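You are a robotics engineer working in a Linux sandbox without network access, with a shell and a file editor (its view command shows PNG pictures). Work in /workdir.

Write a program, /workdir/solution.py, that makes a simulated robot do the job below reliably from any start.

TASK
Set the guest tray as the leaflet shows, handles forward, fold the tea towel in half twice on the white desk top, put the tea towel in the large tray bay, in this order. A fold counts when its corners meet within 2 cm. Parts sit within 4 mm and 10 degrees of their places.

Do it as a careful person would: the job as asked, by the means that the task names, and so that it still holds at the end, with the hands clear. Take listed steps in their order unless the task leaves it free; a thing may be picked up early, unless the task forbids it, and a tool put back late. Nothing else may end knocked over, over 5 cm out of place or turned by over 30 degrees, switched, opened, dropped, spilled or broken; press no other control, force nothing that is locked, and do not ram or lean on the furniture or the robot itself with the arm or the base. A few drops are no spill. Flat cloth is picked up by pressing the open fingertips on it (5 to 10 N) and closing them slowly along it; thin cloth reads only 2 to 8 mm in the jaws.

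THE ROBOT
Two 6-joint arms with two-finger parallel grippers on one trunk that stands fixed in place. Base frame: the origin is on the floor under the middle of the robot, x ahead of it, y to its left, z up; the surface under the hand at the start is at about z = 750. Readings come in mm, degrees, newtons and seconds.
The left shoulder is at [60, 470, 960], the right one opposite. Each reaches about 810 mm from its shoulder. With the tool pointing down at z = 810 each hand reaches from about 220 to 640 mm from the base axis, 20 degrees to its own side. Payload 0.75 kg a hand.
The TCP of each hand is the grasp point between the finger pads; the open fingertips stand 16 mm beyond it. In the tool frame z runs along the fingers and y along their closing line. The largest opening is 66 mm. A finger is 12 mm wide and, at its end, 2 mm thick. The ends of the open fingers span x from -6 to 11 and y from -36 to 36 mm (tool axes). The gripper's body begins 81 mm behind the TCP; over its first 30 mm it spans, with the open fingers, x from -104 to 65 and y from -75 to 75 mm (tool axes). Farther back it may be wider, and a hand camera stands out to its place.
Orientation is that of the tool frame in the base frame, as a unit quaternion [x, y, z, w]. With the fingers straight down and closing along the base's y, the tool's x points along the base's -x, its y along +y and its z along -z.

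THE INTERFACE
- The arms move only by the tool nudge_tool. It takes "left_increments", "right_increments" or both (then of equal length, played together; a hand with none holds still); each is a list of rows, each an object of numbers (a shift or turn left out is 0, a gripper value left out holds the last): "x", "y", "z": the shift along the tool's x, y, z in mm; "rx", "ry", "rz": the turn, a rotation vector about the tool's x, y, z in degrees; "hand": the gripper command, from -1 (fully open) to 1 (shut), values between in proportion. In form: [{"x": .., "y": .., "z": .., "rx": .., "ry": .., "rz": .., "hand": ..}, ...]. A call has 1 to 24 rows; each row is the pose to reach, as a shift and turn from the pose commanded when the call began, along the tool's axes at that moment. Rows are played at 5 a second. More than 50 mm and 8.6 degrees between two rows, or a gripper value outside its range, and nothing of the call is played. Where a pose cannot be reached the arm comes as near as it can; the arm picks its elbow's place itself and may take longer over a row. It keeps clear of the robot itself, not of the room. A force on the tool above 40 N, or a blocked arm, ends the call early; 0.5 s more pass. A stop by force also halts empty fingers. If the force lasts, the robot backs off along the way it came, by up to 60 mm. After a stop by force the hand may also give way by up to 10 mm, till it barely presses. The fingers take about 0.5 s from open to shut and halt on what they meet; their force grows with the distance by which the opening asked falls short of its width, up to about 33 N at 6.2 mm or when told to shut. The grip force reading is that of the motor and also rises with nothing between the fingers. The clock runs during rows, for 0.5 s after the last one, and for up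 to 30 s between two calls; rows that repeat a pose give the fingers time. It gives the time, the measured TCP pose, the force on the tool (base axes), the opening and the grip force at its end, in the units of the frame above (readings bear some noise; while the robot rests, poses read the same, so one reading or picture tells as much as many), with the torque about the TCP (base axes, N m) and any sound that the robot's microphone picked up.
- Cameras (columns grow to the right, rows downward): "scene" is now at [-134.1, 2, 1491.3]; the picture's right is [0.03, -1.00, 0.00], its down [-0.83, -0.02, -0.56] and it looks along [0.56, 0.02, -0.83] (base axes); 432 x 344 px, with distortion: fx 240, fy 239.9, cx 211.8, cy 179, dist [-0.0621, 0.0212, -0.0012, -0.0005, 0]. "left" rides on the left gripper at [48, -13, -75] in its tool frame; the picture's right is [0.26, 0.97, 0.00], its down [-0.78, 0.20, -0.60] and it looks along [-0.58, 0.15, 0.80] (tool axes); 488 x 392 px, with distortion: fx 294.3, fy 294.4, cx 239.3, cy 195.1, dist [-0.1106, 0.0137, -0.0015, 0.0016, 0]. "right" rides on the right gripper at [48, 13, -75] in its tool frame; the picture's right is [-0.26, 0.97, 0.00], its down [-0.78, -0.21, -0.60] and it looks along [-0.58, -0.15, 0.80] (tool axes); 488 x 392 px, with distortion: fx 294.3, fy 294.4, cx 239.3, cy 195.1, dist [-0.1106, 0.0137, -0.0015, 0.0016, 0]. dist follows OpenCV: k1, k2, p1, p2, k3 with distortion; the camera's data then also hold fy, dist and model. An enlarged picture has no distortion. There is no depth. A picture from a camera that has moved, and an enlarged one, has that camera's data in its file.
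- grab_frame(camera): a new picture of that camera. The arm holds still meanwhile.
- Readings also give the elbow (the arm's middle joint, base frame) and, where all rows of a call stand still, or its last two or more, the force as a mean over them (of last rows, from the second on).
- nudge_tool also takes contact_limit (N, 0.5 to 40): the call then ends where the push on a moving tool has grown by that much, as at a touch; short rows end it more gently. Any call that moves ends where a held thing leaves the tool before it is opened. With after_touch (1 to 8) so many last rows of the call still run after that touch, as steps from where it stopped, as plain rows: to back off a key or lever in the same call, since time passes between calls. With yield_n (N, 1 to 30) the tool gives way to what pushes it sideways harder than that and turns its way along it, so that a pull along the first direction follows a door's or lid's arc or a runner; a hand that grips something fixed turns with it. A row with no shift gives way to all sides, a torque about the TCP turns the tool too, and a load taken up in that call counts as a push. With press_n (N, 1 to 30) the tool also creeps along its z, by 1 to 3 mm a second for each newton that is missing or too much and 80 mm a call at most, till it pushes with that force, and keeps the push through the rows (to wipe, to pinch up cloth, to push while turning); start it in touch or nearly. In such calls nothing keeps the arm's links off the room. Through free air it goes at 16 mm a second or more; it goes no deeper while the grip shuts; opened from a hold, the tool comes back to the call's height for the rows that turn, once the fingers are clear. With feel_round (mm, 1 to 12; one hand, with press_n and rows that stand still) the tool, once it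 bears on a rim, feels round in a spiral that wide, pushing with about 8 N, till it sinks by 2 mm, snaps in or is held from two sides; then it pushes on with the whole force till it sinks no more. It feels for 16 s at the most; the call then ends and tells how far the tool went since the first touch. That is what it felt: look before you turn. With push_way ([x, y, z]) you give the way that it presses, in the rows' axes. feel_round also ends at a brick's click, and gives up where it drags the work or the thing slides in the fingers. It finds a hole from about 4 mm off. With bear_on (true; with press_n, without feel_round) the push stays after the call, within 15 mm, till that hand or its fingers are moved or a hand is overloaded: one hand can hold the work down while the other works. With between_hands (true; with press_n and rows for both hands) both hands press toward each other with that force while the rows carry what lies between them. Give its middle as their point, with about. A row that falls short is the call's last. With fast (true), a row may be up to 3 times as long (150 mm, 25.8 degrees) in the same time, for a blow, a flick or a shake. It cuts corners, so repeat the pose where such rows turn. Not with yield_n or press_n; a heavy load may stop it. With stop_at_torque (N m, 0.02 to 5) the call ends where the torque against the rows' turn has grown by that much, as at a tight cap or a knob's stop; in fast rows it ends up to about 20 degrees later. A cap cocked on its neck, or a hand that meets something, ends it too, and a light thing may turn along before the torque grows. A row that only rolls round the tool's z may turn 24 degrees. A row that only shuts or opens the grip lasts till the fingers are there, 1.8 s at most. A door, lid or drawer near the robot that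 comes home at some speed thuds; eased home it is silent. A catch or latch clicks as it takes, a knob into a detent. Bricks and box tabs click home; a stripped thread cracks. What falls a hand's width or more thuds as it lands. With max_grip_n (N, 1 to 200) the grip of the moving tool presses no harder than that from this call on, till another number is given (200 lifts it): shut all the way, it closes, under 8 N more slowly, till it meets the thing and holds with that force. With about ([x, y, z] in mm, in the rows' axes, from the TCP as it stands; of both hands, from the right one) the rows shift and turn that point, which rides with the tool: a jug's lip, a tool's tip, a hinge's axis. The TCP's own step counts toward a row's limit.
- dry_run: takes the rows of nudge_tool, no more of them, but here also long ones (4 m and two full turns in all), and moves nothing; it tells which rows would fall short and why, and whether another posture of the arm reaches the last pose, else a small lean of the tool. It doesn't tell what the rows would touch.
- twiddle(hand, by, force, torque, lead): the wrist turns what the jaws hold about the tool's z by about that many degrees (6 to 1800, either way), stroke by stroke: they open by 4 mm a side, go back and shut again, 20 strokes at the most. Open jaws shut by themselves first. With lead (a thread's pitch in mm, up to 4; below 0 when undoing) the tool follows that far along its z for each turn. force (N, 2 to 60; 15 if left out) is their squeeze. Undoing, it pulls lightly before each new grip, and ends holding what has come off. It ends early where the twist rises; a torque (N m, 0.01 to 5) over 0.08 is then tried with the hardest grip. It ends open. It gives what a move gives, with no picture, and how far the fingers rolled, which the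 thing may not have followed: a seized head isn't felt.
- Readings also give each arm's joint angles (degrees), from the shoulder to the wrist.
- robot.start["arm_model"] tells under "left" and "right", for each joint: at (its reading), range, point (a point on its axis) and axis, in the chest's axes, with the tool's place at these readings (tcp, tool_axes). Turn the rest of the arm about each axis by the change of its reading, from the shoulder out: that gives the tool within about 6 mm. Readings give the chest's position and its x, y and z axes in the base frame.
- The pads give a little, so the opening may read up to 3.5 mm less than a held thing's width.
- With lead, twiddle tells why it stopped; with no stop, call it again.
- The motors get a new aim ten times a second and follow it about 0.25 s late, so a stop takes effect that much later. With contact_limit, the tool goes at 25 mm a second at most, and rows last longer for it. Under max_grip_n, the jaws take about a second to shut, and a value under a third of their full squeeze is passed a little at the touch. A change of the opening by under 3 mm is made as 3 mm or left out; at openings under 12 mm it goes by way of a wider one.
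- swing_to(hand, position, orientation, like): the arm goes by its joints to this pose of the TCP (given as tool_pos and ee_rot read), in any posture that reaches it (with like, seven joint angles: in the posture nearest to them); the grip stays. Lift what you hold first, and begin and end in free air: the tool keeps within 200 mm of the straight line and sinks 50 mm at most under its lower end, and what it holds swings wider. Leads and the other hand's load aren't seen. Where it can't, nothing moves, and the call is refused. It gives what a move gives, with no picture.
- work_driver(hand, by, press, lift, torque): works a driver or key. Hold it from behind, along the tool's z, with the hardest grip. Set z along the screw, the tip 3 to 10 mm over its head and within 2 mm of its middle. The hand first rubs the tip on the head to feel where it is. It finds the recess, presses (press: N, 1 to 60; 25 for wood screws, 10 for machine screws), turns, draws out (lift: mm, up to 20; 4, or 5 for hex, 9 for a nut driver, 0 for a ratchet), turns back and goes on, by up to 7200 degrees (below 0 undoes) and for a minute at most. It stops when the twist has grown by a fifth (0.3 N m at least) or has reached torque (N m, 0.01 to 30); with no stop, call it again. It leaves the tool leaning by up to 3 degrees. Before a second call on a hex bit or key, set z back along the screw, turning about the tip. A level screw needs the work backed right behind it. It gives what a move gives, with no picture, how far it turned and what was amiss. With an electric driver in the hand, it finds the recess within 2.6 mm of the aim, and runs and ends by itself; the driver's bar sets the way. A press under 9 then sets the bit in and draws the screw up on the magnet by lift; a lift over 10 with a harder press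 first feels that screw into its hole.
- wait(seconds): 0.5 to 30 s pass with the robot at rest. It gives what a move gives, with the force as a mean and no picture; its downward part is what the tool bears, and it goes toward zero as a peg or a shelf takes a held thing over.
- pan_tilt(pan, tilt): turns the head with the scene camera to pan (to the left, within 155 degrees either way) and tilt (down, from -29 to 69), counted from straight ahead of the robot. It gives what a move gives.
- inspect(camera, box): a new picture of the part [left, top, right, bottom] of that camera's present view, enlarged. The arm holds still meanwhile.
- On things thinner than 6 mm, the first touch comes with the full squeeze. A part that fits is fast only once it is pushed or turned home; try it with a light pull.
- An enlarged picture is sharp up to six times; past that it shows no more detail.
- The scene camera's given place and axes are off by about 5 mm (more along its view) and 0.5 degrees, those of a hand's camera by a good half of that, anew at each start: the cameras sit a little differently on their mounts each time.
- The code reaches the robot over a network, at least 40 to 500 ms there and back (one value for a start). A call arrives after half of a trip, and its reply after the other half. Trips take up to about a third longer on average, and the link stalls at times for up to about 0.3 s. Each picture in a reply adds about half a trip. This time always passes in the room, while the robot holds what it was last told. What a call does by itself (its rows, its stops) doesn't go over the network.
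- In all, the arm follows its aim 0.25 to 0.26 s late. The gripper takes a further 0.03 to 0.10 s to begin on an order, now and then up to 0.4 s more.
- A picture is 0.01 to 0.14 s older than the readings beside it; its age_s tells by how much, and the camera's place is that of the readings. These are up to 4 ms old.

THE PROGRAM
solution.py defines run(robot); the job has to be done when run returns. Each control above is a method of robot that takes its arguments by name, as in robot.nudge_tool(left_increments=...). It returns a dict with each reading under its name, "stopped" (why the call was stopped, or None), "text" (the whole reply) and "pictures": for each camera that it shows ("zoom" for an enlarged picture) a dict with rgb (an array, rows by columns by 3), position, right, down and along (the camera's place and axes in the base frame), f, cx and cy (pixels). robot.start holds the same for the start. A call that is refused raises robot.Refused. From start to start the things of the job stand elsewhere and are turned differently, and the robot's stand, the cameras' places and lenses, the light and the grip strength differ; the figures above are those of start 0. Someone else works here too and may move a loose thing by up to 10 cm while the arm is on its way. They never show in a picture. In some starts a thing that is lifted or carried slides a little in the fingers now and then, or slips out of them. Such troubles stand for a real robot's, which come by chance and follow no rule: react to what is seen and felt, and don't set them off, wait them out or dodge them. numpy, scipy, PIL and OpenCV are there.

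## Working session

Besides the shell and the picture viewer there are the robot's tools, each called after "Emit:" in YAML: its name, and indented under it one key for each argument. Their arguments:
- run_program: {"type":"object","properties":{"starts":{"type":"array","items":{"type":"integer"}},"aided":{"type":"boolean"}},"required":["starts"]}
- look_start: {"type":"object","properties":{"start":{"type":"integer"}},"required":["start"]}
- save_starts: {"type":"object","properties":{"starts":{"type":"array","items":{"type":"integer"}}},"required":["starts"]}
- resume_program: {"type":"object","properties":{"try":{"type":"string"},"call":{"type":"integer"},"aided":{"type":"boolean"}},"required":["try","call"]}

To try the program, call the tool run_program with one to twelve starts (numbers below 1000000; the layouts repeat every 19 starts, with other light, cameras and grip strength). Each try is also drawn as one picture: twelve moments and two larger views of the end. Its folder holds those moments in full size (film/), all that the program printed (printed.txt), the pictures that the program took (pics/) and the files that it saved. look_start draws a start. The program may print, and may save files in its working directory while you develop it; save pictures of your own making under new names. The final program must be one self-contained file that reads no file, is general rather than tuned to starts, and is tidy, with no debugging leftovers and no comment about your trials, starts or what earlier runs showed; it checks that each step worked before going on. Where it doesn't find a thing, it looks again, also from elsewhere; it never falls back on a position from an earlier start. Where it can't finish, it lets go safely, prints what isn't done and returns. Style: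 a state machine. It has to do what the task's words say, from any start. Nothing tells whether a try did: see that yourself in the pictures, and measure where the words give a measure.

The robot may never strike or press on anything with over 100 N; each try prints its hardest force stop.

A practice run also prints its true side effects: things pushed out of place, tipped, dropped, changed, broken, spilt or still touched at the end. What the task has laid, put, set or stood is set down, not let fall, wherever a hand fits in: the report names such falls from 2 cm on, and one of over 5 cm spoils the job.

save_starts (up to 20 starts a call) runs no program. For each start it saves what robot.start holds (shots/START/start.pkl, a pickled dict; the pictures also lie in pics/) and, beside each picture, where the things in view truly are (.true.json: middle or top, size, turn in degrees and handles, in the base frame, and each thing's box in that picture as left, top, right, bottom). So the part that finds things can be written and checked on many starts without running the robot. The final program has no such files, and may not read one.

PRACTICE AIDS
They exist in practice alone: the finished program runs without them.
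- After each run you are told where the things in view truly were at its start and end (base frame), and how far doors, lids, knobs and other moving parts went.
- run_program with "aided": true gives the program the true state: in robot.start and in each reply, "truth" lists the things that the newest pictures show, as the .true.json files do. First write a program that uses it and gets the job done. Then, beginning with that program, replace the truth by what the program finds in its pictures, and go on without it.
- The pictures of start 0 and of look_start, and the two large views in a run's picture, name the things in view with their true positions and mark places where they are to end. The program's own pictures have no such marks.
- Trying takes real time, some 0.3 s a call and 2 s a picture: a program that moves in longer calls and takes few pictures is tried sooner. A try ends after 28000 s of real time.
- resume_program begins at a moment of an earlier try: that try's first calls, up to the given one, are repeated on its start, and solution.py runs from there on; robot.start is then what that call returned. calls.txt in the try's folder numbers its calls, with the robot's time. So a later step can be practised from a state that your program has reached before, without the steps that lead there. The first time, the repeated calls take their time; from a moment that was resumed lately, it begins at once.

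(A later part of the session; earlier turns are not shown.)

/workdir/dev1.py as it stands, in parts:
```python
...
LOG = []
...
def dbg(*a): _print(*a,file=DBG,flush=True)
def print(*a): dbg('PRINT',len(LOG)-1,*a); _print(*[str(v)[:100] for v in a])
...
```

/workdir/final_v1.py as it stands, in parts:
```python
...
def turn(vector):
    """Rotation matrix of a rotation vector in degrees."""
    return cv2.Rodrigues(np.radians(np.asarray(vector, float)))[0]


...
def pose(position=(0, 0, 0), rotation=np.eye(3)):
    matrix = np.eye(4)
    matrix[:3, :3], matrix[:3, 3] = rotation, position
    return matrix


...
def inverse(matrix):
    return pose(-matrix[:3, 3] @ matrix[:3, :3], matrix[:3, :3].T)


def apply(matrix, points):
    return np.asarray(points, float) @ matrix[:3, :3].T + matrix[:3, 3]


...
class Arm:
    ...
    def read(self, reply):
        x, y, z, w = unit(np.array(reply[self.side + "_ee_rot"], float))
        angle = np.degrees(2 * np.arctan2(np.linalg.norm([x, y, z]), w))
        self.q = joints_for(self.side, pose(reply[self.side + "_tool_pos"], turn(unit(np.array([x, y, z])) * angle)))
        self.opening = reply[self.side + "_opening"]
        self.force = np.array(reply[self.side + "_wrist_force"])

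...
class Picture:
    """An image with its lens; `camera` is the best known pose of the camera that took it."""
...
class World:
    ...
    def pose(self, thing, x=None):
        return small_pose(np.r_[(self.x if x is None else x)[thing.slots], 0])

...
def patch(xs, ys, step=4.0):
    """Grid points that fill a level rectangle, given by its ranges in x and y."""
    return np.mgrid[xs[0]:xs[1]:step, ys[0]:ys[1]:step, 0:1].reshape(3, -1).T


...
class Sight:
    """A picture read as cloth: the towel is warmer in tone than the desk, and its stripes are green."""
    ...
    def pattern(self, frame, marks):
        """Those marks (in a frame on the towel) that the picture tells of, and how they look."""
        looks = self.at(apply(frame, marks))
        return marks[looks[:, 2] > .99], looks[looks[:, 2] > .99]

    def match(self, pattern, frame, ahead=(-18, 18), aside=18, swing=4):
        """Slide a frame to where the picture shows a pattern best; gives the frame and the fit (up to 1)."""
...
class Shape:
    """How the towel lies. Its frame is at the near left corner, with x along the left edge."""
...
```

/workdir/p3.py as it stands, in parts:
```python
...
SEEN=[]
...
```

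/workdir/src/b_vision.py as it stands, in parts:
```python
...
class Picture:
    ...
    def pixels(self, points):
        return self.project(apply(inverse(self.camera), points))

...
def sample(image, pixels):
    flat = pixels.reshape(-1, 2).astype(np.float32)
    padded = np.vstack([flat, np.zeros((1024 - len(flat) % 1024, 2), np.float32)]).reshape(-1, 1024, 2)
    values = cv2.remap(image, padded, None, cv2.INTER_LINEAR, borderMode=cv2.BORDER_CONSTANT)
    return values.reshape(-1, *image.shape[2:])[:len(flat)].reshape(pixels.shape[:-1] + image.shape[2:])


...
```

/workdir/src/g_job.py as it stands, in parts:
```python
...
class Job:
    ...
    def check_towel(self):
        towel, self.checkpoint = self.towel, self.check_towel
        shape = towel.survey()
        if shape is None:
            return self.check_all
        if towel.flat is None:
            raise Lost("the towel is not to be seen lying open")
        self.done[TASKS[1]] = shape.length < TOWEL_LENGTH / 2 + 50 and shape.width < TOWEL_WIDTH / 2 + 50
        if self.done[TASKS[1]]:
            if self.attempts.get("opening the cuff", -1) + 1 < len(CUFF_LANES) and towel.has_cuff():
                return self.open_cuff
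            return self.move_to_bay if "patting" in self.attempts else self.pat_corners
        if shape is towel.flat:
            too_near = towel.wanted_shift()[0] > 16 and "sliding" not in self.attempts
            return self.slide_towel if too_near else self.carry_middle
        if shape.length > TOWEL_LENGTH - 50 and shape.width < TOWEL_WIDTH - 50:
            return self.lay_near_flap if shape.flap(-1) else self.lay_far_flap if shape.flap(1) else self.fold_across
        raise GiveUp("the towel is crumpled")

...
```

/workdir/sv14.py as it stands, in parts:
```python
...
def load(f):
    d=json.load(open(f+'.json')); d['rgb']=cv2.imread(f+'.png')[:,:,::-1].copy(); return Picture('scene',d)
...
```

Emit:
run_program:
  starts: [609,610,611,612,614,615,618,619,620,621,623,626]
  aided: true

```text
start 609: the program ran to its end; ended at 375 s after 171 calls; force stops 0; side effects: none; picture: runs/049_start609/film.png
truly, at the start (base frame, mm): guest tray middle [415.0, 36.0, 760.0], turned -87.0 degrees; red cup holder middle [460.0, -414.0, 770.0], turned 89.0 degrees; small white cup middle [322.0, -282.0, 786.0], turned -82.0 degrees; yellow cup holder middle [599.0, -399.0, 770.0], turned -87.0 degrees; small white cup middle [362.0, -413.0, 780.0], turned -138.0 degrees; green cup holder middle [540.0, -195.0, 776.0], turned -180.0 degrees; small white cup middle [484.0, -293.0, 786.0], turned 28.0 degrees; blue cup holder middle [376.0, -195.0, 776.0], turned -180.0 degrees; small white cup middle [460.0, -173.0, 786.0], turned 16.0 degrees; tea towel middle [515.0, 358.0, 751.0], its own corners [[315.0, 513.0, 752.0], [301.0, 219.0, 751.0], [718.0, 202.0, 754.0], [727.0, 500.0, 752.0]], 99% lying open; white desk top top [507.0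, 35.0, 750.0], turned -90.0 degrees; large tray bay top [361.0, 33.0, 755.0], turned -87.0 degrees; cup board middle [414.0, -250.0, 753.0], turned -90.0 degrees; tray leaflet middle [702.0, -59.0, 883.0], turned -88.0 degrees
truly, at the end (base frame, mm): guest tray middle [415.0, 36.0, 760.0], turned -87.0 degrees; red cup holder middle [460.0, -414.0, 770.0], turned 89.0 degrees; small white cup middle [322.0, -282.0, 786.0], turned -82.0 degrees; yellow cup holder middle [599.0, -399.0, 770.0], turned -87.0 degrees; small white cup middle [362.0, -413.0, 780.0], turned -138.0 degrees; green cup holder middle [540.0, -195.0, 776.0], turned -180.0 degrees; small white cup middle [484.0, -293.0, 786.0], turned 28.0 degrees; blue cup holder middle [376.0, -195.0, 776.0], turned -180.0 degrees; small white cup middle [460.0, -173.0, 786.0], turned 16.0 degrees; tea towel middle [363.0, 46.0, 759.0], its own corners [[282.0, 153.0, 765.0], [290.0, 145.0, 756.0], [286.0, 132.0, 756.0], [284.0, 123.0, 756.0]], 26% lying open; white desk top top [507.0, 35.0, 750.0], turned -90.0 degrees; large tray bay top [361.0, 33.0, 755.0], turned -87.0 degrees; cup board middle [414.0, -250.0, 753.0], turned -90.0 degrees
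All done.
gap 9
real 1801 cpu 11

start 610: the program ran to its end; ended at 388 s after 172 calls; force stops 0; side effects: none; picture: runs/049_start610/film.png
truly, at the start (base frame, mm): guest tray middle [408.0, 26.0, 760.0], turned -93.0 degrees; red cup holder middle [467.0, -189.0, 776.0], turned -179.0 degrees; small white cup middle [305.0, -298.0, 786.0], turned -89.0 degrees; yellow cup holder middle [303.0, -193.0, 776.0], turned -179.0 degrees; small white cup middle [296.0, -388.0, 780.0], turned -143.0 degrees; green cup holder middle [467.0, -397.0, 770.0], turned -1.0 degrees; small white cup middle [583.0, -402.0, 780.0], turned 150.0 degrees; blue cup holder middle [385.0, -191.0, 776.0], turned -179.0 degrees; small white cup middle [386.0, -290.0, 786.0], turned -3.0 degrees; tea towel middle [519.0, 411.0, 751.0], its own corners [[313.0, 558.0, 752.0], [311.0, 263.0, 751.0], [728.0, 264.0, 754.0], [725.0, 561.0, 752.0]], 99% lying open; white desk top top [507.0, 34.0, 750.0], turned -90.0 degrees; large tray bay top [353.0, 29.0, 755.0], turned -93.0 degrees; cup board middle [424.0, -245.0, 753.0], turned -89.0 degrees; tray leaflet middle [699.0, -60.0, 883.0], turned -90.0 degrees
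truly, at the end (base frame, mm): guest tray middle [408.0, 26.0, 760.0], turned -93.0 degrees; red cup holder middle [467.0, -189.0, 776.0], turned -179.0 degrees; small white cup middle [305.0, -298.0, 786.0], turned -89.0 degrees; yellow cup holder middle [303.0, -193.0, 776.0], turned -179.0 degrees; small white cup middle [296.0, -388.0, 780.0], turned -143.0 degrees; green cup holder middle [467.0, -397.0, 770.0], turned -1.0 degrees; small white cup middle [583.0, -402.0, 780.0], turned 150.0 degrees; blue cup holder middle [385.0, -191.0, 776.0], turned -179.0 degrees; small white cup middle [386.0, -290.0, 786.0], turned -3.0 degrees; tea towel middle [348.0, 31.0, 760.0], its own corners [[277.0, 138.0, 771.0], [282.0, 130.0, 756.0], [278.0, 126.0, 759.0], [276.0, 119.0, 756.0]], 26% lying open; white desk top top [507.0, 34.0, 750.0], turned -90.0 degrees; large tray bay top [353.0, 30.0, 755.0], turned -93.0 degrees; cup board middle [424.0, -245.0, 753.0], turned -89.0 degrees
All done.
gap 8
real 1780 cpu 12

start 611: the program ran to its end; ended at 444 s after 196 calls; force stops 0; side effects: none; picture: runs/049_start611/film.png
truly, at the start (base frame, mm): guest tray middle [401.0, 16.0, 760.0], turned -89.0 degrees; red cup holder middle [472.0, -419.0, 770.0], turned -106.0 degrees; small white cup middle [294.0, -300.0, 786.0], turned -90.0 degrees; yellow cup holder middle [294.0, -195.0, 776.0], turned 180.0 degrees; small white cup middle [460.0, -302.0, 786.0], turned -69.0 degrees; green cup holder middle [478.0, -196.0, 776.0], turned 119.0 degrees; small white cup middle [674.0, -350.0, 780.0], turned 1.0 degrees; blue cup holder middle [376.0, -195.0, 776.0], turned 180.0 degrees; small white cup middle [540.0, -300.0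, 786.0], turned -90.0 degrees; tea towel middle [502.0, 405.0, 751.0], its own corners [[326.0, 587.0, 752.0], [270.0, 298.0, 751.0], [680.0, 222.0, 754.0], [732.0, 515.0, 752.0]], 99% lying open; white desk top top [507.0, 35.0, 750.0], turned -90.0 degrees; large tray bay top [346.0, 15.0, 755.0], turned -89.0 degrees; cup board middle [414.0, -250.0, 753.0], turned -90.0 degrees; tray leaflet middle [704.0, -37.0, 883.0], turned -88.0 degrees
truly, at the end (base frame, mm): guest tray middle [401.0, 16.0, 760.0], turned -89.0 degrees; red cup holder middle [472.0, -419.0, 770.0], turned -106.0 degrees; small white cup middle [294.0, -300.0, 786.0], turned -90.0 degrees; yellow cup holder middle [294.0, -195.0, 776.0], turned 180.0 degrees; small white cup middle [460.0, -302.0, 786.0], turned -69.0 degrees; green cup holder middle [478.0, -196.0, 776.0], turned 119.0 degrees; small white cup middle [674.0, -350.0, 780.0], turned 1.0 degrees; blue cup holder middle [376.0, -195.0, 776.0], turned 180.0 degrees; small white cup middle [540.0, -300.0, 786.0], turned -90.0 degrees; tea towel middle [348.0, 30.0, 760.0], its own corners [[271.0, 138.0, 768.0], [291.0, 124.0, 758.0], [277.0, 123.0, 756.0], [274.0, 115.0, 756.0]], 26% lying open; white desk top top [507.0, 35.0, 750.0], turned -90.0 degrees; large tray bay top [346.0, 15.0, 755.0], turned -89.0 degrees; cup board middle [414.0, -250.0, 753.0], turned -90.0 degrees
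All done.
gap 19
real 1915 cpu 14

start 612: the program ran to its end; ended at 471 s after 188 calls; force stops 0; side effects: none; picture: runs/049_start612/film.png
truly, at the start (base frame, mm): guest tray middle [408.0, 18.0, 760.0], turned -93.0 degrees; red cup holder middle [521.0, -428.0, 770.0], turned -84.0 degrees; small white cup middle [294.0, -300.0, 786.0], turned -90.0 degrees; yellow cup holder middle [350.0, -421.0, 770.0], turned 107.0 degrees; small white cup middle [386.0, -288.0, 786.0], turned -80.0 degrees; green cup holder middle [540.0, -195.0, 776.0], turned 180.0 degrees; small white cup middle [696.0, -331.0, 780.0], turned -74.0 degrees; blue cup holder middle [376.0, -195.0, 776.0], turned 180.0 degrees; small white cup middle [485.0, -294.0, 786.0], turned -11.0 degrees; tea towel middle [503.0, 400.0, 751.0], its own corners [[328.0, 583.0, 752.0], [271.0, 293.0, 751.0], [681.0, 216.0, 754.0], [733.0, 509.0, 752.0]], 99% lying open; white desk top top [507.0, 34.0, 750.0], turned -90.0 degrees; large tray bay top [354.0, 21.0, 755.0], turned -93.0 degrees; cup board middle [414.0, -250.0, 753.0], turned -90.0 degrees; tray leaflet middle [703.0, -58.0, 883.0], turned -89.0 degrees
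truly, at the end (base frame, mm): guest tray middle [408.0, 18.0, 760.0], turned -93.0 degrees; red cup holder middle [521.0, -428.0, 770.0], turned -84.0 degrees; small white cup middle [294.0, -300.0, 786.0], turned -90.0 degrees; yellow cup holder middle [350.0, -421.0, 770.0], turned 107.0 degrees; small white cup middle [386.0, -288.0, 786.0], turned -80.0 degrees; green cup holder middle [540.0, -195.0, 776.0], turned 180.0 degrees; small white cup middle [696.0, -331.0, 780.0], turned -74.0 degrees; blue cup holder middle [376.0, -195.0, 776.0], turned 180.0 degrees; small white cup middle [485.0, -294.0, 786.0], turned -11.0 degrees; tea towel middle [355.0, 29.0, 760.0], its own corners [[284.0, 133.0, 772.0], [294.0, 131.0, 756.0], [289.0, 125.0, 759.0], [289.0, 128.0, 756.0]], 26% lying open; white desk top top [507.0, 34.0, 750.0], turned -90.0 degrees; large tray bay top [354.0, 21.0, 755.0], turned -93.0 degrees; cup board middle [414.0, -250.0, 753.0], turned -90.0 degrees
lay_far_flap: the fingers hold no cloth
All done.
gap 12
real 1917 cpu 13

start 614: the program ran to its end; ended at 368 s after 164 calls; force stops 0; side effects: none; picture: runs/049_start614/film.png
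truly, at the start (base frame, mm): guest tray middle [364.0, -30.0, 760.0], turned -90.0 degrees; red cup holder middle [281.0, -451.0, 770.0], turned 72.0 degrees; small white cup middle [244.0, -350.0, 786.0], turned -90.0 degrees; yellow cup holder middle [244.0, -245.0, 776.0], turned 180.0 degrees; small white cup middle [384.0, -339.0, 786.0], turned 169.0 degrees; green cup holder middle [439.0, -239.0, 776.0], turned 54.0 degrees; small white cup middle [450.0, -468.0, 780.0], turned 2.0 degrees; blue cup holder middle [326.0, -245.0, 776.0], turned 180.0 degrees; small white cup middle [666.0, -360.0, 780.0], turned -66.0 degrees; tea towel middle [487.0, 371.0, 751.0], its own corners [[303.0, 545.0, 752.0], [260.0, 253.0, 751.0], [673.0, 196.0, 754.0], [712.0, 491.0, 752.0]], 99% lying open; white desk top top [457.0, -16.0, 750.0], turned -90.0 degrees; large tray bay top [309.0, -30.0, 755.0], turned -90.0 degrees; cup board middle [364.0, -300.0, 753.0], turned -90.0 degrees; tray leaflet middle [648.0, -92.0, 883.0], turned -88.0 degrees
truly, at the end (base frame, mm): guest tray middle [364.0, -30.0, 760.0], turned -90.0 degrees; red cup holder middle [281.0, -451.0, 770.0], turned 72.0 degrees; small white cup middle [244.0, -350.0, 786.0], turned -90.0 degrees; yellow cup holder middle [244.0, -245.0, 776.0], turned 180.0 degrees; small white cup middle [384.0, -339.0, 786.0], turned 169.0 degrees; green cup holder middle [439.0, -239.0, 776.0], turned 54.0 degrees; small white cup middle [450.0, -468.0, 780.0], turned 2.0 degrees; blue cup holder middle [326.0, -245.0, 776.0], turned 180.0 degrees; small white cup middle [666.0, -360.0, 780.0], turned -66.0 degrees; tea towel middle [311.0, -12.0, 760.0], its own corners [[237.0, 100.0, 765.0],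 [250.0, 82.0, 759.0], [250.0, 87.0, 756.0], [240.0, 74.0, 756.0]], 27% lying open; white desk top top [457.0, -16.0, 750.0], turned -90.0 degrees; large tray bay top [309.0, -30.0, 755.0], turned -90.0 degrees; cup board middle [364.0, -300.0, 753.0], turned -90.0 degrees
All done.
gap 16
real 1707 cpu 11

start 615: the program ran to its end; ended at 354 s after 163 calls; force stops 0; side effects: none; picture: runs/049_start615/film.png
truly, at the start (base frame, mm): guest tray middle [400.0, 49.0, 760.0], turned -93.0 degrees; red cup holder middle [450.0, -175.0, 776.0], turned 179.0 degrees; small white cup middle [456.0, -429.0, 780.0], turned 83.0 degrees; yellow cup holder middle [287.0, -171.0, 776.0], turned 179.0 degrees; small white cup middle [458.0, -267.0, 786.0], turned -6.0 degrees; green cup holder middle [643.0, -411.0, 770.0], turned 89.0 degrees; small white cup middle [542.0, -251.0, 786.0], turned 152.0 degrees; blue cup holder middle [365.0, -168.0, 776.0], turned 9.0 degrees; small white cup middle [546.0, -170.0, 786.0], turned -87.0 degrees; tea towel middle [495.0, 405.0, 751.0], its own corners [[340.0, 605.0, 752.0], [253.0, 323.0, 751.0], [653.0, 204.0, 754.0], [735.0, 490.0, 752.0]], 99% lying open; white desk top top [507.0, 35.0, 750.0], turned -90.0 degrees; large tray bay top [346.0, 52.0, 755.0], turned -93.0 degrees; tray leaflet middle [705.0, -51.0, 883.0], turned -89.0 degrees
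truly, at the end (base frame, mm): guest tray middle [400.0, 49.0, 760.0], turned -93.0 degrees; red cup holder middle [450.0, -175.0, 776.0], turned 179.0 degrees; small white cup middle [456.0, -429.0, 780.0], turned 83.0 degrees; yellow cup holder middle [287.0, -171.0, 776.0], turned 179.0 degrees; small white cup middle [458.0, -267.0, 786.0], turned -6.0 degrees; green cup holder middle [643.0, -411.0, 770.0], turned 89.0 degrees; small white cup middle [542.0, -251.0, 786.0], turned 152.0 degrees; blue cup holder middle [365.0, -168.0, 776.0], turned 9.0 degrees; small white cup middle [546.0, -170.0, 786.0], turned -87.0 degrees; tea towel middle [345.0, 56.0, 760.0], its own corners [[276.0, 165.0, 767.0], [284.0, 154.0, 760.0], [285.0, 157.0, 757.0], [282.0, 153.0, 756.0]], 26% lying open; white desk top top [507.0, 35.0, 750.0], turned -90.0 degrees; large tray bay top [346.0, 52.0, 755.0], turned -93.0 degrees; cup board middle [405.0, -229.0, 753.0], turned -91.0 degrees
truly, parts that move: upper desk drawer slides from 0 (shut) to 270 (open) mm: 0 at the start, 0 to 0 on the way, 0 at the end
All done.
gap 9
real 1647 cpu 11

start 618: the program ran to its end; ended at 456 s after 189 calls; force stops 0; side effects: none; picture: runs/049_start618/film.png
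truly, at the start (base frame, mm): guest tray middle [395.0, 26.0, 760.0], turned -92.0 degrees; red cup holder middle [443.0, -190.0, 776.0], turned -178.0 degrees; small white cup middle [452.0, -410.0, 780.0], turned 20.0 degrees; yellow cup holder middle [280.0, -195.0, 776.0], turned -178.0 degrees; small white cup middle [318.0, -336.0, 786.0], turned -35.0 degrees; green cup holder middle [525.0, -188.0, 776.0], turned -178.0 degrees; small white cup middle [414.0, -286.0, 786.0], turned 117.0 degrees; blue cup holder middle [362.0, -193.0, 776.0], turned -178.0 degrees; small white cup middle [599.0, -389.0, 780.0], turned 2.0 degrees; tea towel middle [518.0, 359.0, 751.0], its own corners [[303.0, 492.0, 752.0], [320.0, 198.0, 751.0], [736.0, 225.0, 754.0], [714.0, 522.0, 752.0]], 99% lying open; white desk top top [507.0, 34.0, 750.0], turned -90.0 degrees; large tray bay top [341.0, 27.0, 755.0], turned -92.0 degrees; cup board middle [401.0, -246.0, 753.0], turned -88.0 degrees; tray leaflet middle [704.0, -74.0, 883.0], turned -89.0 degrees
truly, at the end (base frame, mm): guest tray middle [396.0, 26.0, 760.0], turned -92.0 degrees; red cup holder middle [443.0, -190.0, 776.0], turned -178.0 degrees; small white cup middle [452.0, -410.0, 780.0], turned 20.0 degrees; yellow cup holder middle [280.0, -195.0, 776.0], turned -178.0 degrees; small white cup middle [318.0, -336.0, 786.0], turned -35.0 degrees; green cup holder middle [525.0, -188.0, 776.0], turned -178.0 degrees; small white cup middle [414.0, -286.0, 786.0], turned 117.0 degrees; blue cup holder middle [362.0, -193.0, 776.0], turned -178.0 degrees; small white cup middle [599.0, -389.0, 780.0], turned 2.0 degrees; tea towel middle [339.0, 34.0, 760.0], its own corners [[268.0, 144.0, 772.0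], [273.0, 137.0, 756.0], [266.0, 124.0, 759.0], [267.0, 120.0, 756.0]], 26% lying open; white desk top top [507.0, 34.0, 750.0], turned -90.0 degrees; large tray bay top [341.0, 27.0, 755.0], turned -92.0 degrees; cup board middle [401.0, -246.0, 753.0], turned -88.0 degrees
All done.
gap 11
real 2035 cpu 13

start 619: the program ran to its end; ended at 352 s after 158 calls; force stops 0; side effects: none; picture: runs/049_start619/film.png
truly, at the start (base frame, mm): guest tray middle [399.0, 32.0, 760.0], turned -87.0 degrees; red cup holder middle [445.0, -179.0, 776.0], turned 180.0 degrees; small white cup middle [317.0, -272.0, 786.0], turned -57.0 degrees; yellow cup holder middle [281.0, -178.0, 776.0], turned 180.0 degrees; small white cup middle [349.0, -384.0, 780.0], turned 157.0 degrees; green cup holder middle [523.0, -247.0, 776.0], turned 7.0 degrees; small white cup middle [444.0, -284.0, 786.0], turned -90.0 degrees; blue cup holder middle [363.0, -179.0, 776.0], turned 180.0 degrees; small white cup middle [526.0, -342.0, 783.0], turned 169.0 degrees; tea towel middle [525.0, 413.0, 751.0], its own corners [[300.0, 528.0, 752.0], [340.0, 236.0, 751.0], [753.0, 298.0, 754.0], [706.0, 591.0, 752.0]], 99% lying open; white desk top top [507.0, 35.0, 750.0], turned -90.0 degrees; large tray bay top [345.0, 29.0, 755.0], turned -87.0 degrees; cup board middle [401.0, -234.0, 753.0], turned -90.0 degrees; tray leaflet middle [702.0, -34.0, 883.0], turned -88.0 degrees
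truly, at the end (base frame, mm): guest tray middle [399.0, 32.0, 760.0], turned -87.0 degrees; red cup holder middle [445.0, -179.0, 776.0], turned 180.0 degrees; small white cup middle [317.0, -272.0, 786.0], turned -57.0 degrees; yellow cup holder middle [281.0, -178.0, 776.0], turned 180.0 degrees; small white cup middle [349.0, -384.0, 780.0], turned 157.0 degrees; green cup holder middle [523.0, -247.0, 776.0], turned 7.0 degrees; small white cup middle [444.0, -284.0, 786.0], turned -90.0 degrees; blue cup holder middle [363.0, -179.0, 776.0], turned 180.0 degrees; small white cup middle [526.0, -342.0, 783.0], turned 169.0 degrees; tea towel middle [349.0, 38.0, 760.0], its own corners [[277.0, 144.0, 767.0], [285.0, 139.0, 756.0], [277.0, 131.0, 756.0], [270.0, 122.0, 756.0]], 26% lying open; white desk top top [507.0, 35.0, 750.0], turned -90.0 degrees; large tray bay top [345.0, 29.0, 755.0], turned -87.0 degrees; cup board middle [401.0, -234.0, 753.0], turned -90.0 degrees
All done.
gap 10
real 1597 cpu 11

start 620: the program ran to its end; ended at 383 s after 177 calls; force stops 0; side effects: none; picture: runs/049_start620/film.png
truly, at the start (base frame, mm): guest tray middle [403.0, 24.0, 760.0], turned -91.0 degrees; red cup holder middle [435.0, -192.0, 776.0], turned -179.0 degrees; small white cup middle [292.0, -403.0, 780.0], turned 45.0 degrees; yellow cup holder middle [271.0, -194.0, 776.0], turned -179.0 degrees; small white cup middle [394.0, -293.0, 786.0], turned -80.0 degrees; green cup holder middle [517.0, -191.0, 776.0], turned -179.0 degrees; small white cup middle [459.0, -427.0, 780.0], turned -161.0 degrees; blue cup holder middle [353.0, -193.0, 776.0], turned -179.0 degrees; small white cup middle [497.0, -279.0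, 786.0], turned 87.0 degrees; tea towel middle [527.0, 429.0, 751.0], its own corners [[290.0, 517.0, 752.0], [364.0, 232.0, 751.0], [767.0, 341.0, 754.0], [686.0, 628.0, 752.0]], 99% lying open; white desk top top [507.0, 34.0, 750.0], turned -90.0 degrees; large tray bay top [349.0, 24.0, 755.0], turned -91.0 degrees; cup board middle [392.0, -247.0, 753.0], turned -89.0 degrees; tray leaflet middle [705.0, -74.0, 883.0], turned -92.0 degrees
truly, at the end (base frame, mm): guest tray middle [404.0, 24.0, 760.0], turned -91.0 degrees; red cup holder middle [435.0, -192.0, 776.0], turned -179.0 degrees; small white cup middle [292.0, -403.0, 780.0], turned 45.0 degrees; yellow cup holder middle [271.0, -194.0, 776.0], turned -179.0 degrees; small white cup middle [394.0, -293.0, 786.0], turned -80.0 degrees; green cup holder middle [517.0, -191.0, 776.0], turned -179.0 degrees; small white cup middle [459.0, -427.0, 780.0], turned -161.0 degrees; blue cup holder middle [353.0, -193.0, 776.0], turned -179.0 degrees; small white cup middle [497.0, -279.0, 786.0], turned 87.0 degrees; tea towel middle [347.0, 32.0, 760.0], its own corners [[267.0, 138.0, 767.0], [280.0, 138.0, 756.0], [265.0, 112.0, 759.0], [276.0, 116.0, 756.0]], 26% lying open; white desk top top [507.0, 34.0, 750.0], turned -90.0 degrees; large tray bay top [349.0, 24.0, 755.0], turned -91.0 degrees; cup board middle [392.0, -247.0, 753.0], turned -89.0 degrees
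lay_far_flap: the fingers hold no cloth
All done.
gap 18
real 1711 cpu 11

start 621: the program ran to its end; ended at 395 s after 161 calls; force stops 0; side effects: none; picture: runs/049_start621/film.png
truly, at the start (base frame, mm): guest tray middle [413.0, 27.0, 760.0], turned -92.0 degrees; red cup holder middle [458.0, -195.0, 776.0], turned -180.0 degrees; small white cup middle [294.0, -300.0, 786.0], turned -90.0 degrees; yellow cup holder middle [294.0, -195.0, 776.0], turned -180.0 degrees; small white cup middle [324.0, -408.0, 780.0], turned -148.0 degrees; green cup holder middle [540.0, -195.0, 776.0], turned -180.0 degrees; small white cup middle [458.0, -300.0, 786.0], turned -90.0 degrees; blue cup holder middle [376.0, -195.0, 776.0], turned -180.0 degrees; small white cup middle [636.0, -386.0, 780.0], turned -70.0 degrees; tea towel middle [498.0, 432.0, 751.0], its own corners [[302.0, 592.0, 752.0], [281.0, 298.0, 751.0], [697.0, 272.0, 754.0], [713.0, 568.0, 752.0]], 99% lying open; white desk top top [507.0, 35.0, 750.0], turned -90.0 degrees; large tray bay top [359.0, 30.0, 755.0], turned -92.0 degrees; cup board middle [414.0, -250.0, 753.0], turned -90.0 degrees; tray leaflet middle [699.0, -60.0, 883.0], turned -90.0 degrees
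truly, at the end (base frame, mm): guest tray middle [413.0, 27.0, 760.0], turned -92.0 degrees; red cup holder middle [458.0, -195.0, 776.0], turned -180.0 degrees; small white cup middle [294.0, -300.0, 786.0], turned -90.0 degrees; yellow cup holder middle [294.0, -195.0, 776.0], turned -180.0 degrees; small white cup middle [324.0, -408.0, 780.0], turned -148.0 degrees; green cup holder middle [540.0, -195.0, 776.0], turned -180.0 degrees; small white cup middle [458.0, -300.0, 786.0], turned -90.0 degrees; blue cup holder middle [376.0, -195.0, 776.0], turned -180.0 degrees; small white cup middle [636.0, -386.0, 780.0], turned -70.0 degrees; tea towel middle [360.0, 45.0, 760.0], its own corners [[290.0, 155.0, 767.0], [299.0, 148.0, 757.0], [306.0, 152.0, 760.0], [293.0, 137.0, 756.0]], 26% lying open; white desk top top [507.0, 35.0, 750.0], turned -90.0 degrees; large tray bay top [359.0, 30.0, 755.0], turned -92.0 degrees; cup board middle [414.0, -250.0, 753.0], turned -90.0 degrees
All done.
gap 15
real 1613 cpu 11

start 623: the program ran to its end; ended at 420 s after 178 calls; force stops 0; side effects: none; picture: runs/049_start623/film.png
truly, at the start (base frame, mm): guest tray middle [403.0, 18.0, 760.0], turned -89.0 degrees; red cup holder middle [458.0, -195.0, 776.0], turned 180.0 degrees; small white cup middle [485.0, -422.0, 780.0], turned -79.0 degrees; yellow cup holder middle [294.0, -195.0, 776.0], turned 180.0 degrees; small white cup middle [355.0, -329.0, 786.0], turned 89.0 degrees; green cup holder middle [540.0, -195.0, 776.0], turned 180.0 degrees; small white cup middle [458.0, -300.0, 786.0], turned -90.0 degrees; blue cup holder middle [376.0, -195.0, 776.0], turned 180.0 degrees; small white cup middle [540.0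, -300.0, 786.0], turned -90.0 degrees; tea towel middle [546.0, 355.0, 751.0], its own corners [[322.0, 473.0, 752.0], [360.0, 180.0, 751.0], [773.0, 237.0, 754.0], [729.0, 531.0, 752.0]], 99% lying open; white desk top top [507.0, 34.0, 750.0], turned -90.0 degrees; large tray bay top [348.0, 17.0, 755.0], turned -89.0 degrees; cup board middle [414.0, -250.0, 753.0], turned -90.0 degrees; tray leaflet middle [703.0, -64.0, 883.0], turned -90.0 degrees
truly, at the end (base frame, mm): guest tray middle [403.0, 18.0, 760.0], turned -89.0 degrees; red cup holder middle [458.0, -195.0, 776.0], turned 180.0 degrees; small white cup middle [485.0, -422.0, 780.0], turned -79.0 degrees; yellow cup holder middle [294.0, -195.0, 776.0], turned 180.0 degrees; small white cup middle [355.0, -329.0, 786.0], turned 89.0 degrees; green cup holder middle [540.0, -195.0, 776.0], turned 180.0 degrees; small white cup middle [458.0, -300.0, 786.0], turned -90.0 degrees; blue cup holder middle [376.0, -195.0, 776.0], turned 180.0 degrees; small white cup middle [540.0, -300.0, 786.0], turned -90.0 degrees; tea towel middle [349.0, 22.0, 759.0], its own corners [[272.0, 131.0, 763.0], [277.0, 117.0, 756.0], [278.0, 115.0, 757.0], [274.0, 108.0, 756.0]], 26% lying open; white desk top top [507.0, 34.0, 750.0], turned -90.0 degrees; large tray bay top [348.0, 17.0, 755.0], turned -89.0 degrees; cup board middle [414.0, -250.0, 753.0], turned -90.0 degrees
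lay_far_flap: the left arm was stopped: stopped in row 5 (left hand): the held thing left the tool; 
All done.
gap 7
real 1707 cpu 12

start 626: the program ran to its end; ended at 366 s after 159 calls; force stops 0; side effects: none; picture: runs/049_start626/film.png
truly, at the start (base frame, mm): guest tray middle [406.0, 33.0, 760.0], turned -89.0 degrees; red cup holder middle [474.0, -191.0, 776.0], turned -31.0 degrees; small white cup middle [341.0, -314.0, 786.0], turned 82.0 degrees; yellow cup holder middle [294.0, -195.0, 776.0], turned 180.0 degrees; small white cup middle [402.0, -420.0, 780.0], turned -105.0 degrees; green cup holder middle [505.0, -434.0, 770.0], turned 142.0 degrees; small white cup middle [458.0, -300.0, 786.0], turned -90.0 degrees; blue cup holder middle [376.0, -195.0, 776.0], turned 180.0 degrees; small white cup middle [540.0, -300.0, 786.0], turned -90.0 degrees; tea towel middle [474.0, 395.0, 751.0], its own corners [[294.0, 572.0, 752.0], [245.0, 281.0, 751.0], [657.0, 217.0, 754.0], [701.0, 511.0, 752.0]], 99% lying open; white desk top top [507.0, 34.0, 750.0], turned -90.0 degrees; large tray bay top [352.0, 32.0, 755.0], turned -89.0 degrees; cup board middle [414.0, -250.0, 753.0], turned -90.0 degrees; tray leaflet middle [691.0, -55.0, 883.0], turned -90.0 degrees
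truly, at the end (base frame, mm): guest tray middle [406.0, 33.0, 760.0], turned -89.0 degrees; red cup holder middle [474.0, -191.0, 776.0], turned -31.0 degrees; small white cup middle [341.0, -314.0, 786.0], turned 82.0 degrees; yellow cup holder middle [294.0, -195.0, 776.0], turned 180.0 degrees; small white cup middle [402.0, -420.0, 780.0], turned -105.0 degrees; green cup holder middle [505.0, -434.0, 770.0], turned 142.0 degrees; small white cup middle [458.0, -300.0, 786.0], turned -90.0 degrees; blue cup holder middle [376.0, -195.0, 776.0], turned 180.0 degrees; small white cup middle [540.0, -300.0, 786.0], turned -90.0 degrees; tea towel middle [351.0, 35.0, 760.0], its own corners [[274.0, 140.0, 765.0], [287.0, 124.0, 760.0], [283.0, 132.0, 756.0], [278.0, 125.0, 756.0]], 26% lying open; white desk top top [507.0, 34.0, 750.0], turned -90.0 degrees; large tray bay top [352.0, 32.0, 755.0], turned -89.0 degrees; cup board middle [414.0, -250.0, 753.0], turned -90.0 degrees
All done.
gap 16
real 1783 cpu 11
```

```bash
cd /workdir && python3 cmp4.py 049 2>&1 | sed -E 's/ cuff [^ ]+//g; s/!setting_the_tray//; s/M\/[0-9.]+ //; s/pat_corners/P/' | cut -c1-220; grep -H DRAG runs/049_*/dbg.txt | sed 's/runs.049_start//;s/.dbg.txt:DRAG//' | sort -k2,2 -s
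```

```text
609/1 (8, 3, 15) | (140,-216)(-155,-176) N/1.9 (12,-5) F/1.9 (13,-6)(1,-1) X/3.4 (7,-3)(9,-6)(2,-1)=10/15 P (8,1)(8,-6)(1,-1)=9/12 B/4.8 (2,3)(3,-6)(1,0)=9/14
610/2 (7, 7, 15) | (138,-217)(-154,-176) N/1.9 (12,-8) F/2.2 (13,-8)(0,-4) X/3.4 (4,-1)(4,-7)(-2,-2)=8/15 P (7,1)(6,-7)(-1,-2)=9/13 B/4.7 (-4,3)(-2,-5)(-3,0)=8/13
611/3 (5, 7, 15) | (138,-218)(-156,-180) N/1.9 (11,-21) F/1.9 (15,-16)(0,-1) X/3.3 (5,2)(3,-15)(-1,-2)=16/21 P (6,4)(2,-15)(0,-1)=18/22 B/6.7 (-1,5)(-1,-14)(-1,-1)=19/23
612/4 (8, 3, 15) | (141,-214)(-157,-177) N/2.7 (8,-16) F !_fingers_hold_no_cloth (9,-15)(-155,-179) F/2.1 (11,-13)(-1,-1) X/6.1 (-2,5)(2,-5)(-2,0)=10/23 P (0,7)(1,-4)(-2,1)=11/18 B/4.3 (-9,8)(-6,-2)(-9,2)=12/20
614/6 (5, 7, 15) | (141,-216)(-160,-167) N/1.9 (14,-15) F/1.7 (21,-11)(-4,-10) X/6.3 (-2,5)(-11,-4)(-4,-7)=13/21 P (1,5)(-10,-3)(1,-6)=13/18 B/4.0 (-9,8)(-14,-4)(0,-5)=15/19
615/7 (8, 3, 15) | (140,-215)(-160,-179) N/2.4 (12,-13) F/2.1 (17,-9)(-4,-9) X/3.8 (6,2)(-4,-4)(1,-4)=11/14 P (6,1)(-3,-4)(1,-4)=10/13 B/4.2 (0,5)(-5,-2)(0,-2)=8/13
618/10 (8, 3, 15) | (140,-214)(-149,-177) N/1.9 (11,-6) F/1.8 (12,-7)(-6,-7) X/3.1 (0,-9)(9,-9)(-2,-2)=13/26 P (7,-5)(9,-8)(0,-1)=12/19 B/5.0 (1,0)(2,-5)(-6,2)=10/17
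619/11 (7, 7, 15) | (141,-215)(-154,-178) N/1.8 (10,-8) F/1.8 (12,-8)(0,-1) X/4.0 (6,-3)(6,-10)(-1,-1)=11/16 P (7,-2)(7,-10)(0,-1)=12/12 B/4.7 (1,2)(3,-8)(0,-1)=10/14
620/12 (5, 7, 15) | (136,-211)(-171,-173) N/2.0 (7,-12) F !_fingers_hold_no_cloth (7,-12)(-170,-174) F/2.4 (8,-11)(-10,2) X/3.4 (5,0)(8,-6)(-5,7)=18/19 P (6,2)(8,-6)(-5,7)=18/19 B/5.1 (-8,16)(2,3)(-12,13)=17/22
621/13 (8, 3, 15) | (141,-216)(-158,-170) N/2.0 (9,-19) F/2.0 (19,-12)(-4,-9) X/6.5 (-5,4)(-8,-1)(-2,-5)=10/20 P (-4,5)(-6,0)(0,-5)=11/14 B/4.1 (-11,9)(-9,1)(-3,-4)=15/19
623/15 (5, 7, 15) | (140,-214)(-152,-179) N/2.1 (10,-6) F/2.1 !slip (10,-6)(-153,-180) F/1.8 (13,-5)(3,-4) X/3.7 (8,0)(1,-4)(3,-5)=8/16 P (7,1)(2,-2)(3,-4)=7/13 B/6.0 (2,4)(2,-1)(3,-3)=7/13
626/18 (5, 7, 15) | (144,-213)(-161,-163) N/2.1 (11,-16) F/1.9 (20,-12)(-2,-13) X/3.4 (7,4)(-5,-6)(2,-5)=15/17 P (7,4)(-4,-7)(3,-4)=15/16 B/4.2 (-1,7)(-7,-8)(2,-3)=16/18
609 b4 z 5.3 6.9 moved 22 (0,0,-1) (0,0,0) (0,0,0) (0,0,0)
611 b4 z 5.4 5.4 moved 21 (0,0,0) (0,0,0) (0,0,0) (0,0,0)
615 b4 z 4.9 5.3 moved 21 (0,0,0) (0,0,0) (0,0,0) (0,0,0)
618 b4 z 5.2 5.5 moved 21 (-1,0,0) (1,0,0) (0,0,0) (0,0,0)
620 b4 z 4.8 4.6 moved 22 (3,-1,0) (0,0,0) (0,0,0) (0,0,0)
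623 b4 z 5.3 4.2 moved 22 (1,-2,-1) (1,0,0) (0,0,0) (0,0,0)
609 f1 z 2.9 1.4 moved 14 (15,-3,-1) (10,-2,0) (4,-1,-1) (1,0,0)
610 f1 z 2.5 1.1 moved 12 (10,-2,1) (4,1,0) (1,0,1) (0,0,0)
612 f1 z 3.4 2.0 moved 15 (15,-2,-1) (10,-2,-2) (7,-2,0) (1,0,0)
614 f1 z 1.3 1.3 moved 16 (16,-3,1) (8,-2,1) (8,-4,-1) (1,0,0)
619 f1 z 3.0 2.5 moved 11 (11,-3,-1) (6,0,0) (2,-1,-1) (1,0,0)
621 f1 z 3.5 1.4 moved 15 (13,-3,0) (6,-3,0) (6,-4,-1) (0,0,0)
623 f1 z 2.1 0.6 moved 12 (12,0,0) (4,-2,0) (4,-1,2) (1,0,0)
626 f1 z 2.3 1.9 moved 12 (13,-2,-3) (7,-1,0) (6,-2,-1) (1,0,0)
610 f3 z 0.9 0.8 moved 12 (13,1,0) (10,-1,-2) (10,-1,-2) (1,0,0)
611 f3 z 0.9 0.8 moved 13 (13,-2,-4) (9,-1,-1) (10,-2,-2) (1,0,0)
615 f3 z 0.6 0.4 moved 11 (12,3,-2) (6,0,0) (4,-1,-1) (0,0,0)
618 f3 z 0.4 0.6 moved 11 (13,0,-2) (11,-1,0) (7,-1,-1) (1,0,0)
620 f3 z 1.3 1.1 moved 14 (14,-4,-2) (13,-4,0) (9,-2,-2) (1,0,0)
610 h3 z 3.6 2.7 moved 22 (1,-1,1) (0,0,0) (0,0,0) (0,0,0)
612 h3 z 3.2 3.8 moved 21 (0,0,0) (0,0,0) (0,0,0) (0,0,0)
615 h3 z 2.9 2.2 moved 21 (0,-1,0) (0,0,0) (0,0,0) (0,0,0)
619 h3 z 3.5 3.4 moved 20 (11,-8,0) (8,-7,0) (8,-5,-1) (0,0,0)
620 h3 z 2.8 3.1 moved 21 (0,0,1) (0,0,0) (-1,0,1) (0,0,0)
626 h3 z 3.4 3.6 moved 21 (3,-1,-1) (0,0,0) (0,0,0) (0,0,0)
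609 h5 z 5.8 4.7 moved 23 (0,0,1) (0,0,0) (0,0,1) (0,0,0)
611 h5 z 4.6 4.4 moved 22 (0,0,0) (0,0,0) (0,0,0) (0,0,0)
612 h5 z 4.4 5.5 moved 20 (0,0,1) (0,0,0) (0,0,0) (0,0,0)
614 h5 z 2.7 5.2 moved 22 (0,0,0) (0,0,0) (0,0,0) (0,0,0)
618 h5 z 4.8 4.0 moved 21 (0,0,0) (0,0,0) (0,0,0) (0,0,0)
619 h5 z 5.1 4.5 moved 21 (0,0,2) (1,0,0) (0,0,0) (0,0,0)
621 h5 z 5.4 4.8 moved 19 (0,0,0) (0,0,0) (0,0,0) (0,0,0)
623 h5 z 4.4 5.6 moved 22 (0,0,0) (0,0,0) (0,0,0) (0,0,0)
626 h5 z 4.9 4.9 moved 23 (1,0,0) (0,0,0) (0,0,0) (0,0,0)
609 o1 z 2.9 2.0 moved 11 (14,0,-1) (10,0,0) (5,-1,-1) (0,0,0)
611 o1 z 1.3 0.4 moved 14 (12,-1,0) (2,-2,0) (0,0,0) (0,0,0)
614 o1 z 1.4 1.2 moved 15 (17,-2,-7) (15,-4,1) (6,-1,-4) (0,0,0)
618 o1 z 2.9 1.2 moved 12 (12,-1,1) (4,0,0) (4,0,-1) (0,0,0)
620 o1 z 1.7 1.3 moved 12 (14,-2,-1) (8,-3,0) (1,0,-1) (0,0,0)
621 o1 z 1.8 1.5 moved 15 (16,-1,-3) (14,-3,-2) (12,-4,-3) (0,0,0)
623 o1 z 4.2 1.6 moved 9 (9,0,-3) (3,0,0) (1,0,-1) (0,0,0)
610 t4 z 6.4 4.4 moved 20 (0,0,0) (0,0,0) (0,0,0) (0,0,0)
612 t4 z 5.7 3.2 moved 23 (0,0,0) (0,0,0) (0,0,0) (0,0,0)
614 t4 z 4.0 5.7 moved 24 (3,0,0) (0,0,0) (0,0,0) (0,0,0)
615 t4 z 5.2 5.7 moved 22 (0,0,0) (0,0,0) (0,0,0) (0,0,0)
619 t4 z 4.3 6.0 moved 22 (0,0,0) (0,0,0) (0,0,0) (0,0,0)
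621 t4 z 4.9 5.4 moved 21 (0,0,0) (0,0,0) (0,0,0) (0,0,0)
626 t4 z 6.5 4.1 moved 20 (0,0,0) (0,0,0) (0,0,0) (0,0,0)
```

```bash
cd /workdir && cat > ds2.py <<'E'
# data set: flat, strip, packet and bay pictures with true corners
import glob,pickle,re,numpy as np
out={}
for d in sorted(glob.glob('runs/0[34][0-9]_*')):
    r=int(d[5:8])
    if r<37 or r in(44,45,46,47,48): continue
    try: LOG=pickle.load(open(d+'/log.pkl','rb')); SEEN={i:(cam,c) for i,cam,c in pickle.load(open(d+'/seen.pkl','rb'))}
    except Exception as e: continue
    get=lambda i:(LOG[i][2]['pictures']['zoom'],*SEEN[i]); e={}; last=None
    for l in open(d+'/dbg.txt'):
        if l.startswith('SURVEY'): last=int(l.split()[1]); bay='BAY' in l
        if l.startswith('STEP') and last in SEEN:
            k=dict(carry_middle='flat',fold_across='strip',move_to_bay='packet',pat_corners='unpatted').get(l.split()[1])
            if k and k not in e: e[k]=get(last)
    if last and bay:
        later=[i for i in SEEN if i>last]; e['bay']=get(later[0] if later else last)
        if r==49: e['bay2']=get(later[-1])
        t=[x for x in LOG[last][2]['truth'] if x['name']=='guest tray']; e['tray']=t[0] if t else None
    out[d[5:].replace('_start','/')]=e
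pickle.dump(out,open('ds2.pkl','wb')); print(len(out),{k:sum(k in e for e in out.values()) for k in('flat','strip','packet','bay','bay2')}); print(e['tray'])
E
python3 ds2.py && cat > m1.py <<'E'
import pickle,sys,os,numpy as np
exec(open('final_v1.py').read()); np.set_printoptions(linewidth=200,suppress=True,precision=1)
DS=pickle.load(open('ds2.pkl','rb'))
def sight(e): p=Picture('scene',e[0]); p.camera=e[1]; return Sight(p)
SH={}
def shape(k,n):
    if (k,n) not in SH: SH[k,n]=Shape(sight(DS[k][n]))
    return SH[k,n]
E
cat > m2.py <<'E'
exec(open('m1.py').read())
res={}
for k,e in DS.items():
    if 'strip' not in e: continue
    flat,sh=shape(k,'flat'),shape(k,'strip'); c=e['strip'][2]; R=sh.frame[:3,:3]; W=flat.width
    for way,top,low in((-1,1,0),(1,2,3)):
        true=((c[top]-c[low])@R)[:2]; base=(apply(inverse(sh.frame),c[low])-(sh.length*(way>0),0,0))[:2]
        for name,(a,b) in dict(s=(8,60),m=(10,85),l=(25,110)).items():
            at=pose((flat.length*(way>0),-W,0)); xs=(a,b) if way<0 else (-b,-a)
            pat=flat.sight.pattern(flat.frame@at,patch(xs,(a,b),3))
            below=sh.frame@pose((sh.length*(way>0),0,0)); goal=below@pose((8*(way<0),-6,3),turn([180,0,0]))
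            seen,fit=sh.sight.match(pat,goal,(-22,22),22,10)
            res.setdefault((way,name),[]).append((k,*true,*((seen-below)[:3,3]@R)[:2],fit,*base))
pickle.dump(res,open('m2.pkl','wb'))
for key,v in res.items():
    a=np.array([x[1:] for x in v]); err=a[:,2:4]-a[:,:2]; med=np.median(err,0); n=np.linalg.norm(err-med,axis=1)
    print(key,len(a),'true',a[:,:2].mean(0),a[:,:2].std(0),'bias',med,'pct50/80/95',np.percentile(n,[50,80,95]),'fit',np.round(np.percentile(a[:,4],[5,20,50])*100),'base',np.median(a[:,5:],0),a[:,5:].std(0))
E
time OMP_NUM_THREADS=1 python3 m2.py
```

```text
94 {'flat': 92, 'strip': 92, 'packet': 92, 'bay': 92, 'bay2': 12}
{'name': 'guest tray', 'centre': [406.0, 33.0, 760.0], 'size': [290.0, 320.0, 20.0], 'yaw': -89.0, 'tilt': 0, 'foot_top_z': [750.0, 770.0]}
(-1, 's') 92 true [13.6 -6.4] [3.6 3.5] bias [-4.1 10.7] pct50/80/95 [3.  5.3 9. ] fit [95. 98. 98.] base [-2.3 -4.7] [4.3 3.8]
(-1, 'm') 92 true [13.6 -6.4] [3.6 3.5] bias [-4.4 10.5] pct50/80/95 [3.  5.  8.7] fit [97. 97. 98.] base [-2.3 -4.7] [4.3 3.8]
(-1, 'l') 92 true [13.6 -6.4] [3.6 3.5] bias [-3.3 11.2] pct50/80/95 [3.  5.4 8.7] fit [96. 97. 98.] base [-2.3 -4.7] [4.3 3.8]
(1, 's') 92 true [-1.2 -3.5] [6.9 7.2] bias [-4.8 -0.4] pct50/80/95 [ 4.8  8.1 13.8] fit [81. 94. 97.] base [-9.1 -5.4] [7. 8.]
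(1, 'm') 92 true [-1.2 -3.5] [6.9 7.2] bias [-3.8 -1.1] pct50/80/95 [ 5.3  8.2 14.9] fit [86. 96. 98.] base [-9.1 -5.4] [7. 8.]
(1, 'l') 92 true [-1.2 -3.5] [6.9 7.2] bias [-3.  -2.4] pct50/80/95 [ 5.6  8.  17.8] fit [76. 92. 96.] base [-9.1 -5.4] [7. 8.]
real	0m56.564s
user	0m55.861s
sys	0m2.392s
```

```bash
cd /workdir && cat > m3.py <<'E'
import pickle,numpy as np,re,glob,ast
np.set_printoptions(linewidth=200,suppress=True,precision=1)
for key,v in pickle.load(open('m2.pkl','rb')).items():
    a=np.array([x[1:] for x in v]); err=a[:,2:4]-a[:,:2]-a[:,5:]; med=np.median(err,0); n=np.linalg.norm(err-med,axis=1)
    print(key,'abs bias',med,'pct',np.percentile(n,[50,80,95]))
mv={}
for d in sorted(glob.glob('runs/04[0-39]_*')):
    prev=None; step=None
    for l in open(d+'/dbg.txt'):
        if l.startswith('STEP'): w=l.split(); step=w[1]+(w[2] if w[1]=='lay_flap' else '')
        m=re.match(r'SURVEY (\d+) (\[\[.*\]\]) (\S+)',l)
        if m and m[3]!='BAY':
            c=np.array(ast.literal_eval(m[2]),float); b=np.radians(float(l.split()[-1])); R=np.array([[np.cos(b),-np.sin(b)],[np.sin(b),np.cos(b)]])
            if prev is not None and step: mv.setdefault(step,[]).append(((c-prev)[[0,3],:2]@R).ravel())
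            prev=c
for k,v in mv.items(): print(k,len(v),'c0,c3 moved: median',np.median(v,0),'mad',np.median(abs(v-np.median(v,0)),0)*1.5,'p90',np.percentile(abs(v-np.median(v,0)),90,0))
E
python3 m3.py
```

```text
(-1, 's') abs bias [-2.1 15.8] pct [ 4.9  7.5 10. ]
(-1, 'm') abs bias [-2.3 15.8] pct [4.7 7.3 9.8]
(-1, 'l') abs bias [-1.3 16.6] pct [4.9 7.7 9.9]
(1, 's') abs bias [4.4 5. ] pct [ 7.1 11.2 15.4]
(1, 'm') abs bias [4.7 4.4] pct [ 7.5 11.6 16.2]
(1, 'l') abs bias [5.4 3.1] pct [ 7.2 11.6 19.2]
carry_middle 59 c0,c3 moved: median [ -0.4  -4.    2.  -10.2] mad [0.7 1.5 0.7 1.9] p90 [1.  2.1 1.2 3.4]
lay_flap-1 59 c0,c3 moved: median [-1.  13.3 -1.  -1.7] mad [1.3 2.9 0.7 1.1] p90 [1.9 5.8 1.2 1.9]
lay_flap1 64 c0,c3 moved: median [6.4 2.  5.  2.1] mad [2.5 1.2 3.  3. ] p90 [6.1 2.2 5.2 5.8]
fold_across 62 c0,c3 moved: median [ 288.6    1.1 -127.7    4.1] mad [6.7 9.  3.7 4.5] p90 [12.8 14.4 10.5  8.1]
open_cuff 43 c0,c3 moved: median [0. 0. 0. 0.] mad [0.3 0.5 0.  0. ] p90 [3.4 2.8 0.  0. ]
slide 7 c0,c3 moved: median [28.7 -2.4 30.9 -3.7] mad [11.7  3.2 11.8  2. ] p90 [20.8  5.1 20.4  4.2]
pat 12 c0,c3 moved: median [-0.5  1.1 -1.   0. ] mad [2.7 1.4 0.  0.1] p90 [4.  1.1 1.  1. ]
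pat_corners 23 c0,c3 moved: median [ 0.1  1.  -1.   0. ] mad [1.5 0.3 0.1 0.2] p90 [2.1 1.1 1.  0.8]
```

```bash
cd /workdir && cat > m4.py <<'E'
exec(open('m1.py').read())
ims=[]; S=.33
for k,e in DS.items():
    if 'bay2' not in e: continue
    pic=sight(e['bay']).picture; c=e['bay'][2]; m=c[0]
    s,t=np.meshgrid(np.arange(75,-25,-S),np.arange(35,-75,-S),indexing='ij'); pts=m+s[...,None]*[1,0,0]+t[...,None]*[0,1,0]; pts[...,2]=759
    rgb=sample(pic.rgb,pic.pixels(pts)); im=np.clip(rgb*200/np.percentile(rgb,90),0,255).astype(np.uint8)[:,:,::-1].copy(); cv2.putText(im,k,(3,12),0,.4,(0,0,255),1)
    eye=pic.camera[:3,3]
    for j,p in enumerate(c):
        p=eye+(p-eye)*(759-eye[2])/(p[2]-eye[2]); cv2.circle(im,(int((35-(p[1]-m[1]))/S),int((75-(p[0]-m[0]))/S)),2,((0,0,255),(0,255,255),(255,0,255),(255,0,0))[j],-1)
    ims.append(im)
cv2.imwrite('v/a.png',np.vstack([np.hstack(ims[k:k+4]) for k in range(0,12,4)]))
E
python3 m4.py
```

```text
(no output)
```

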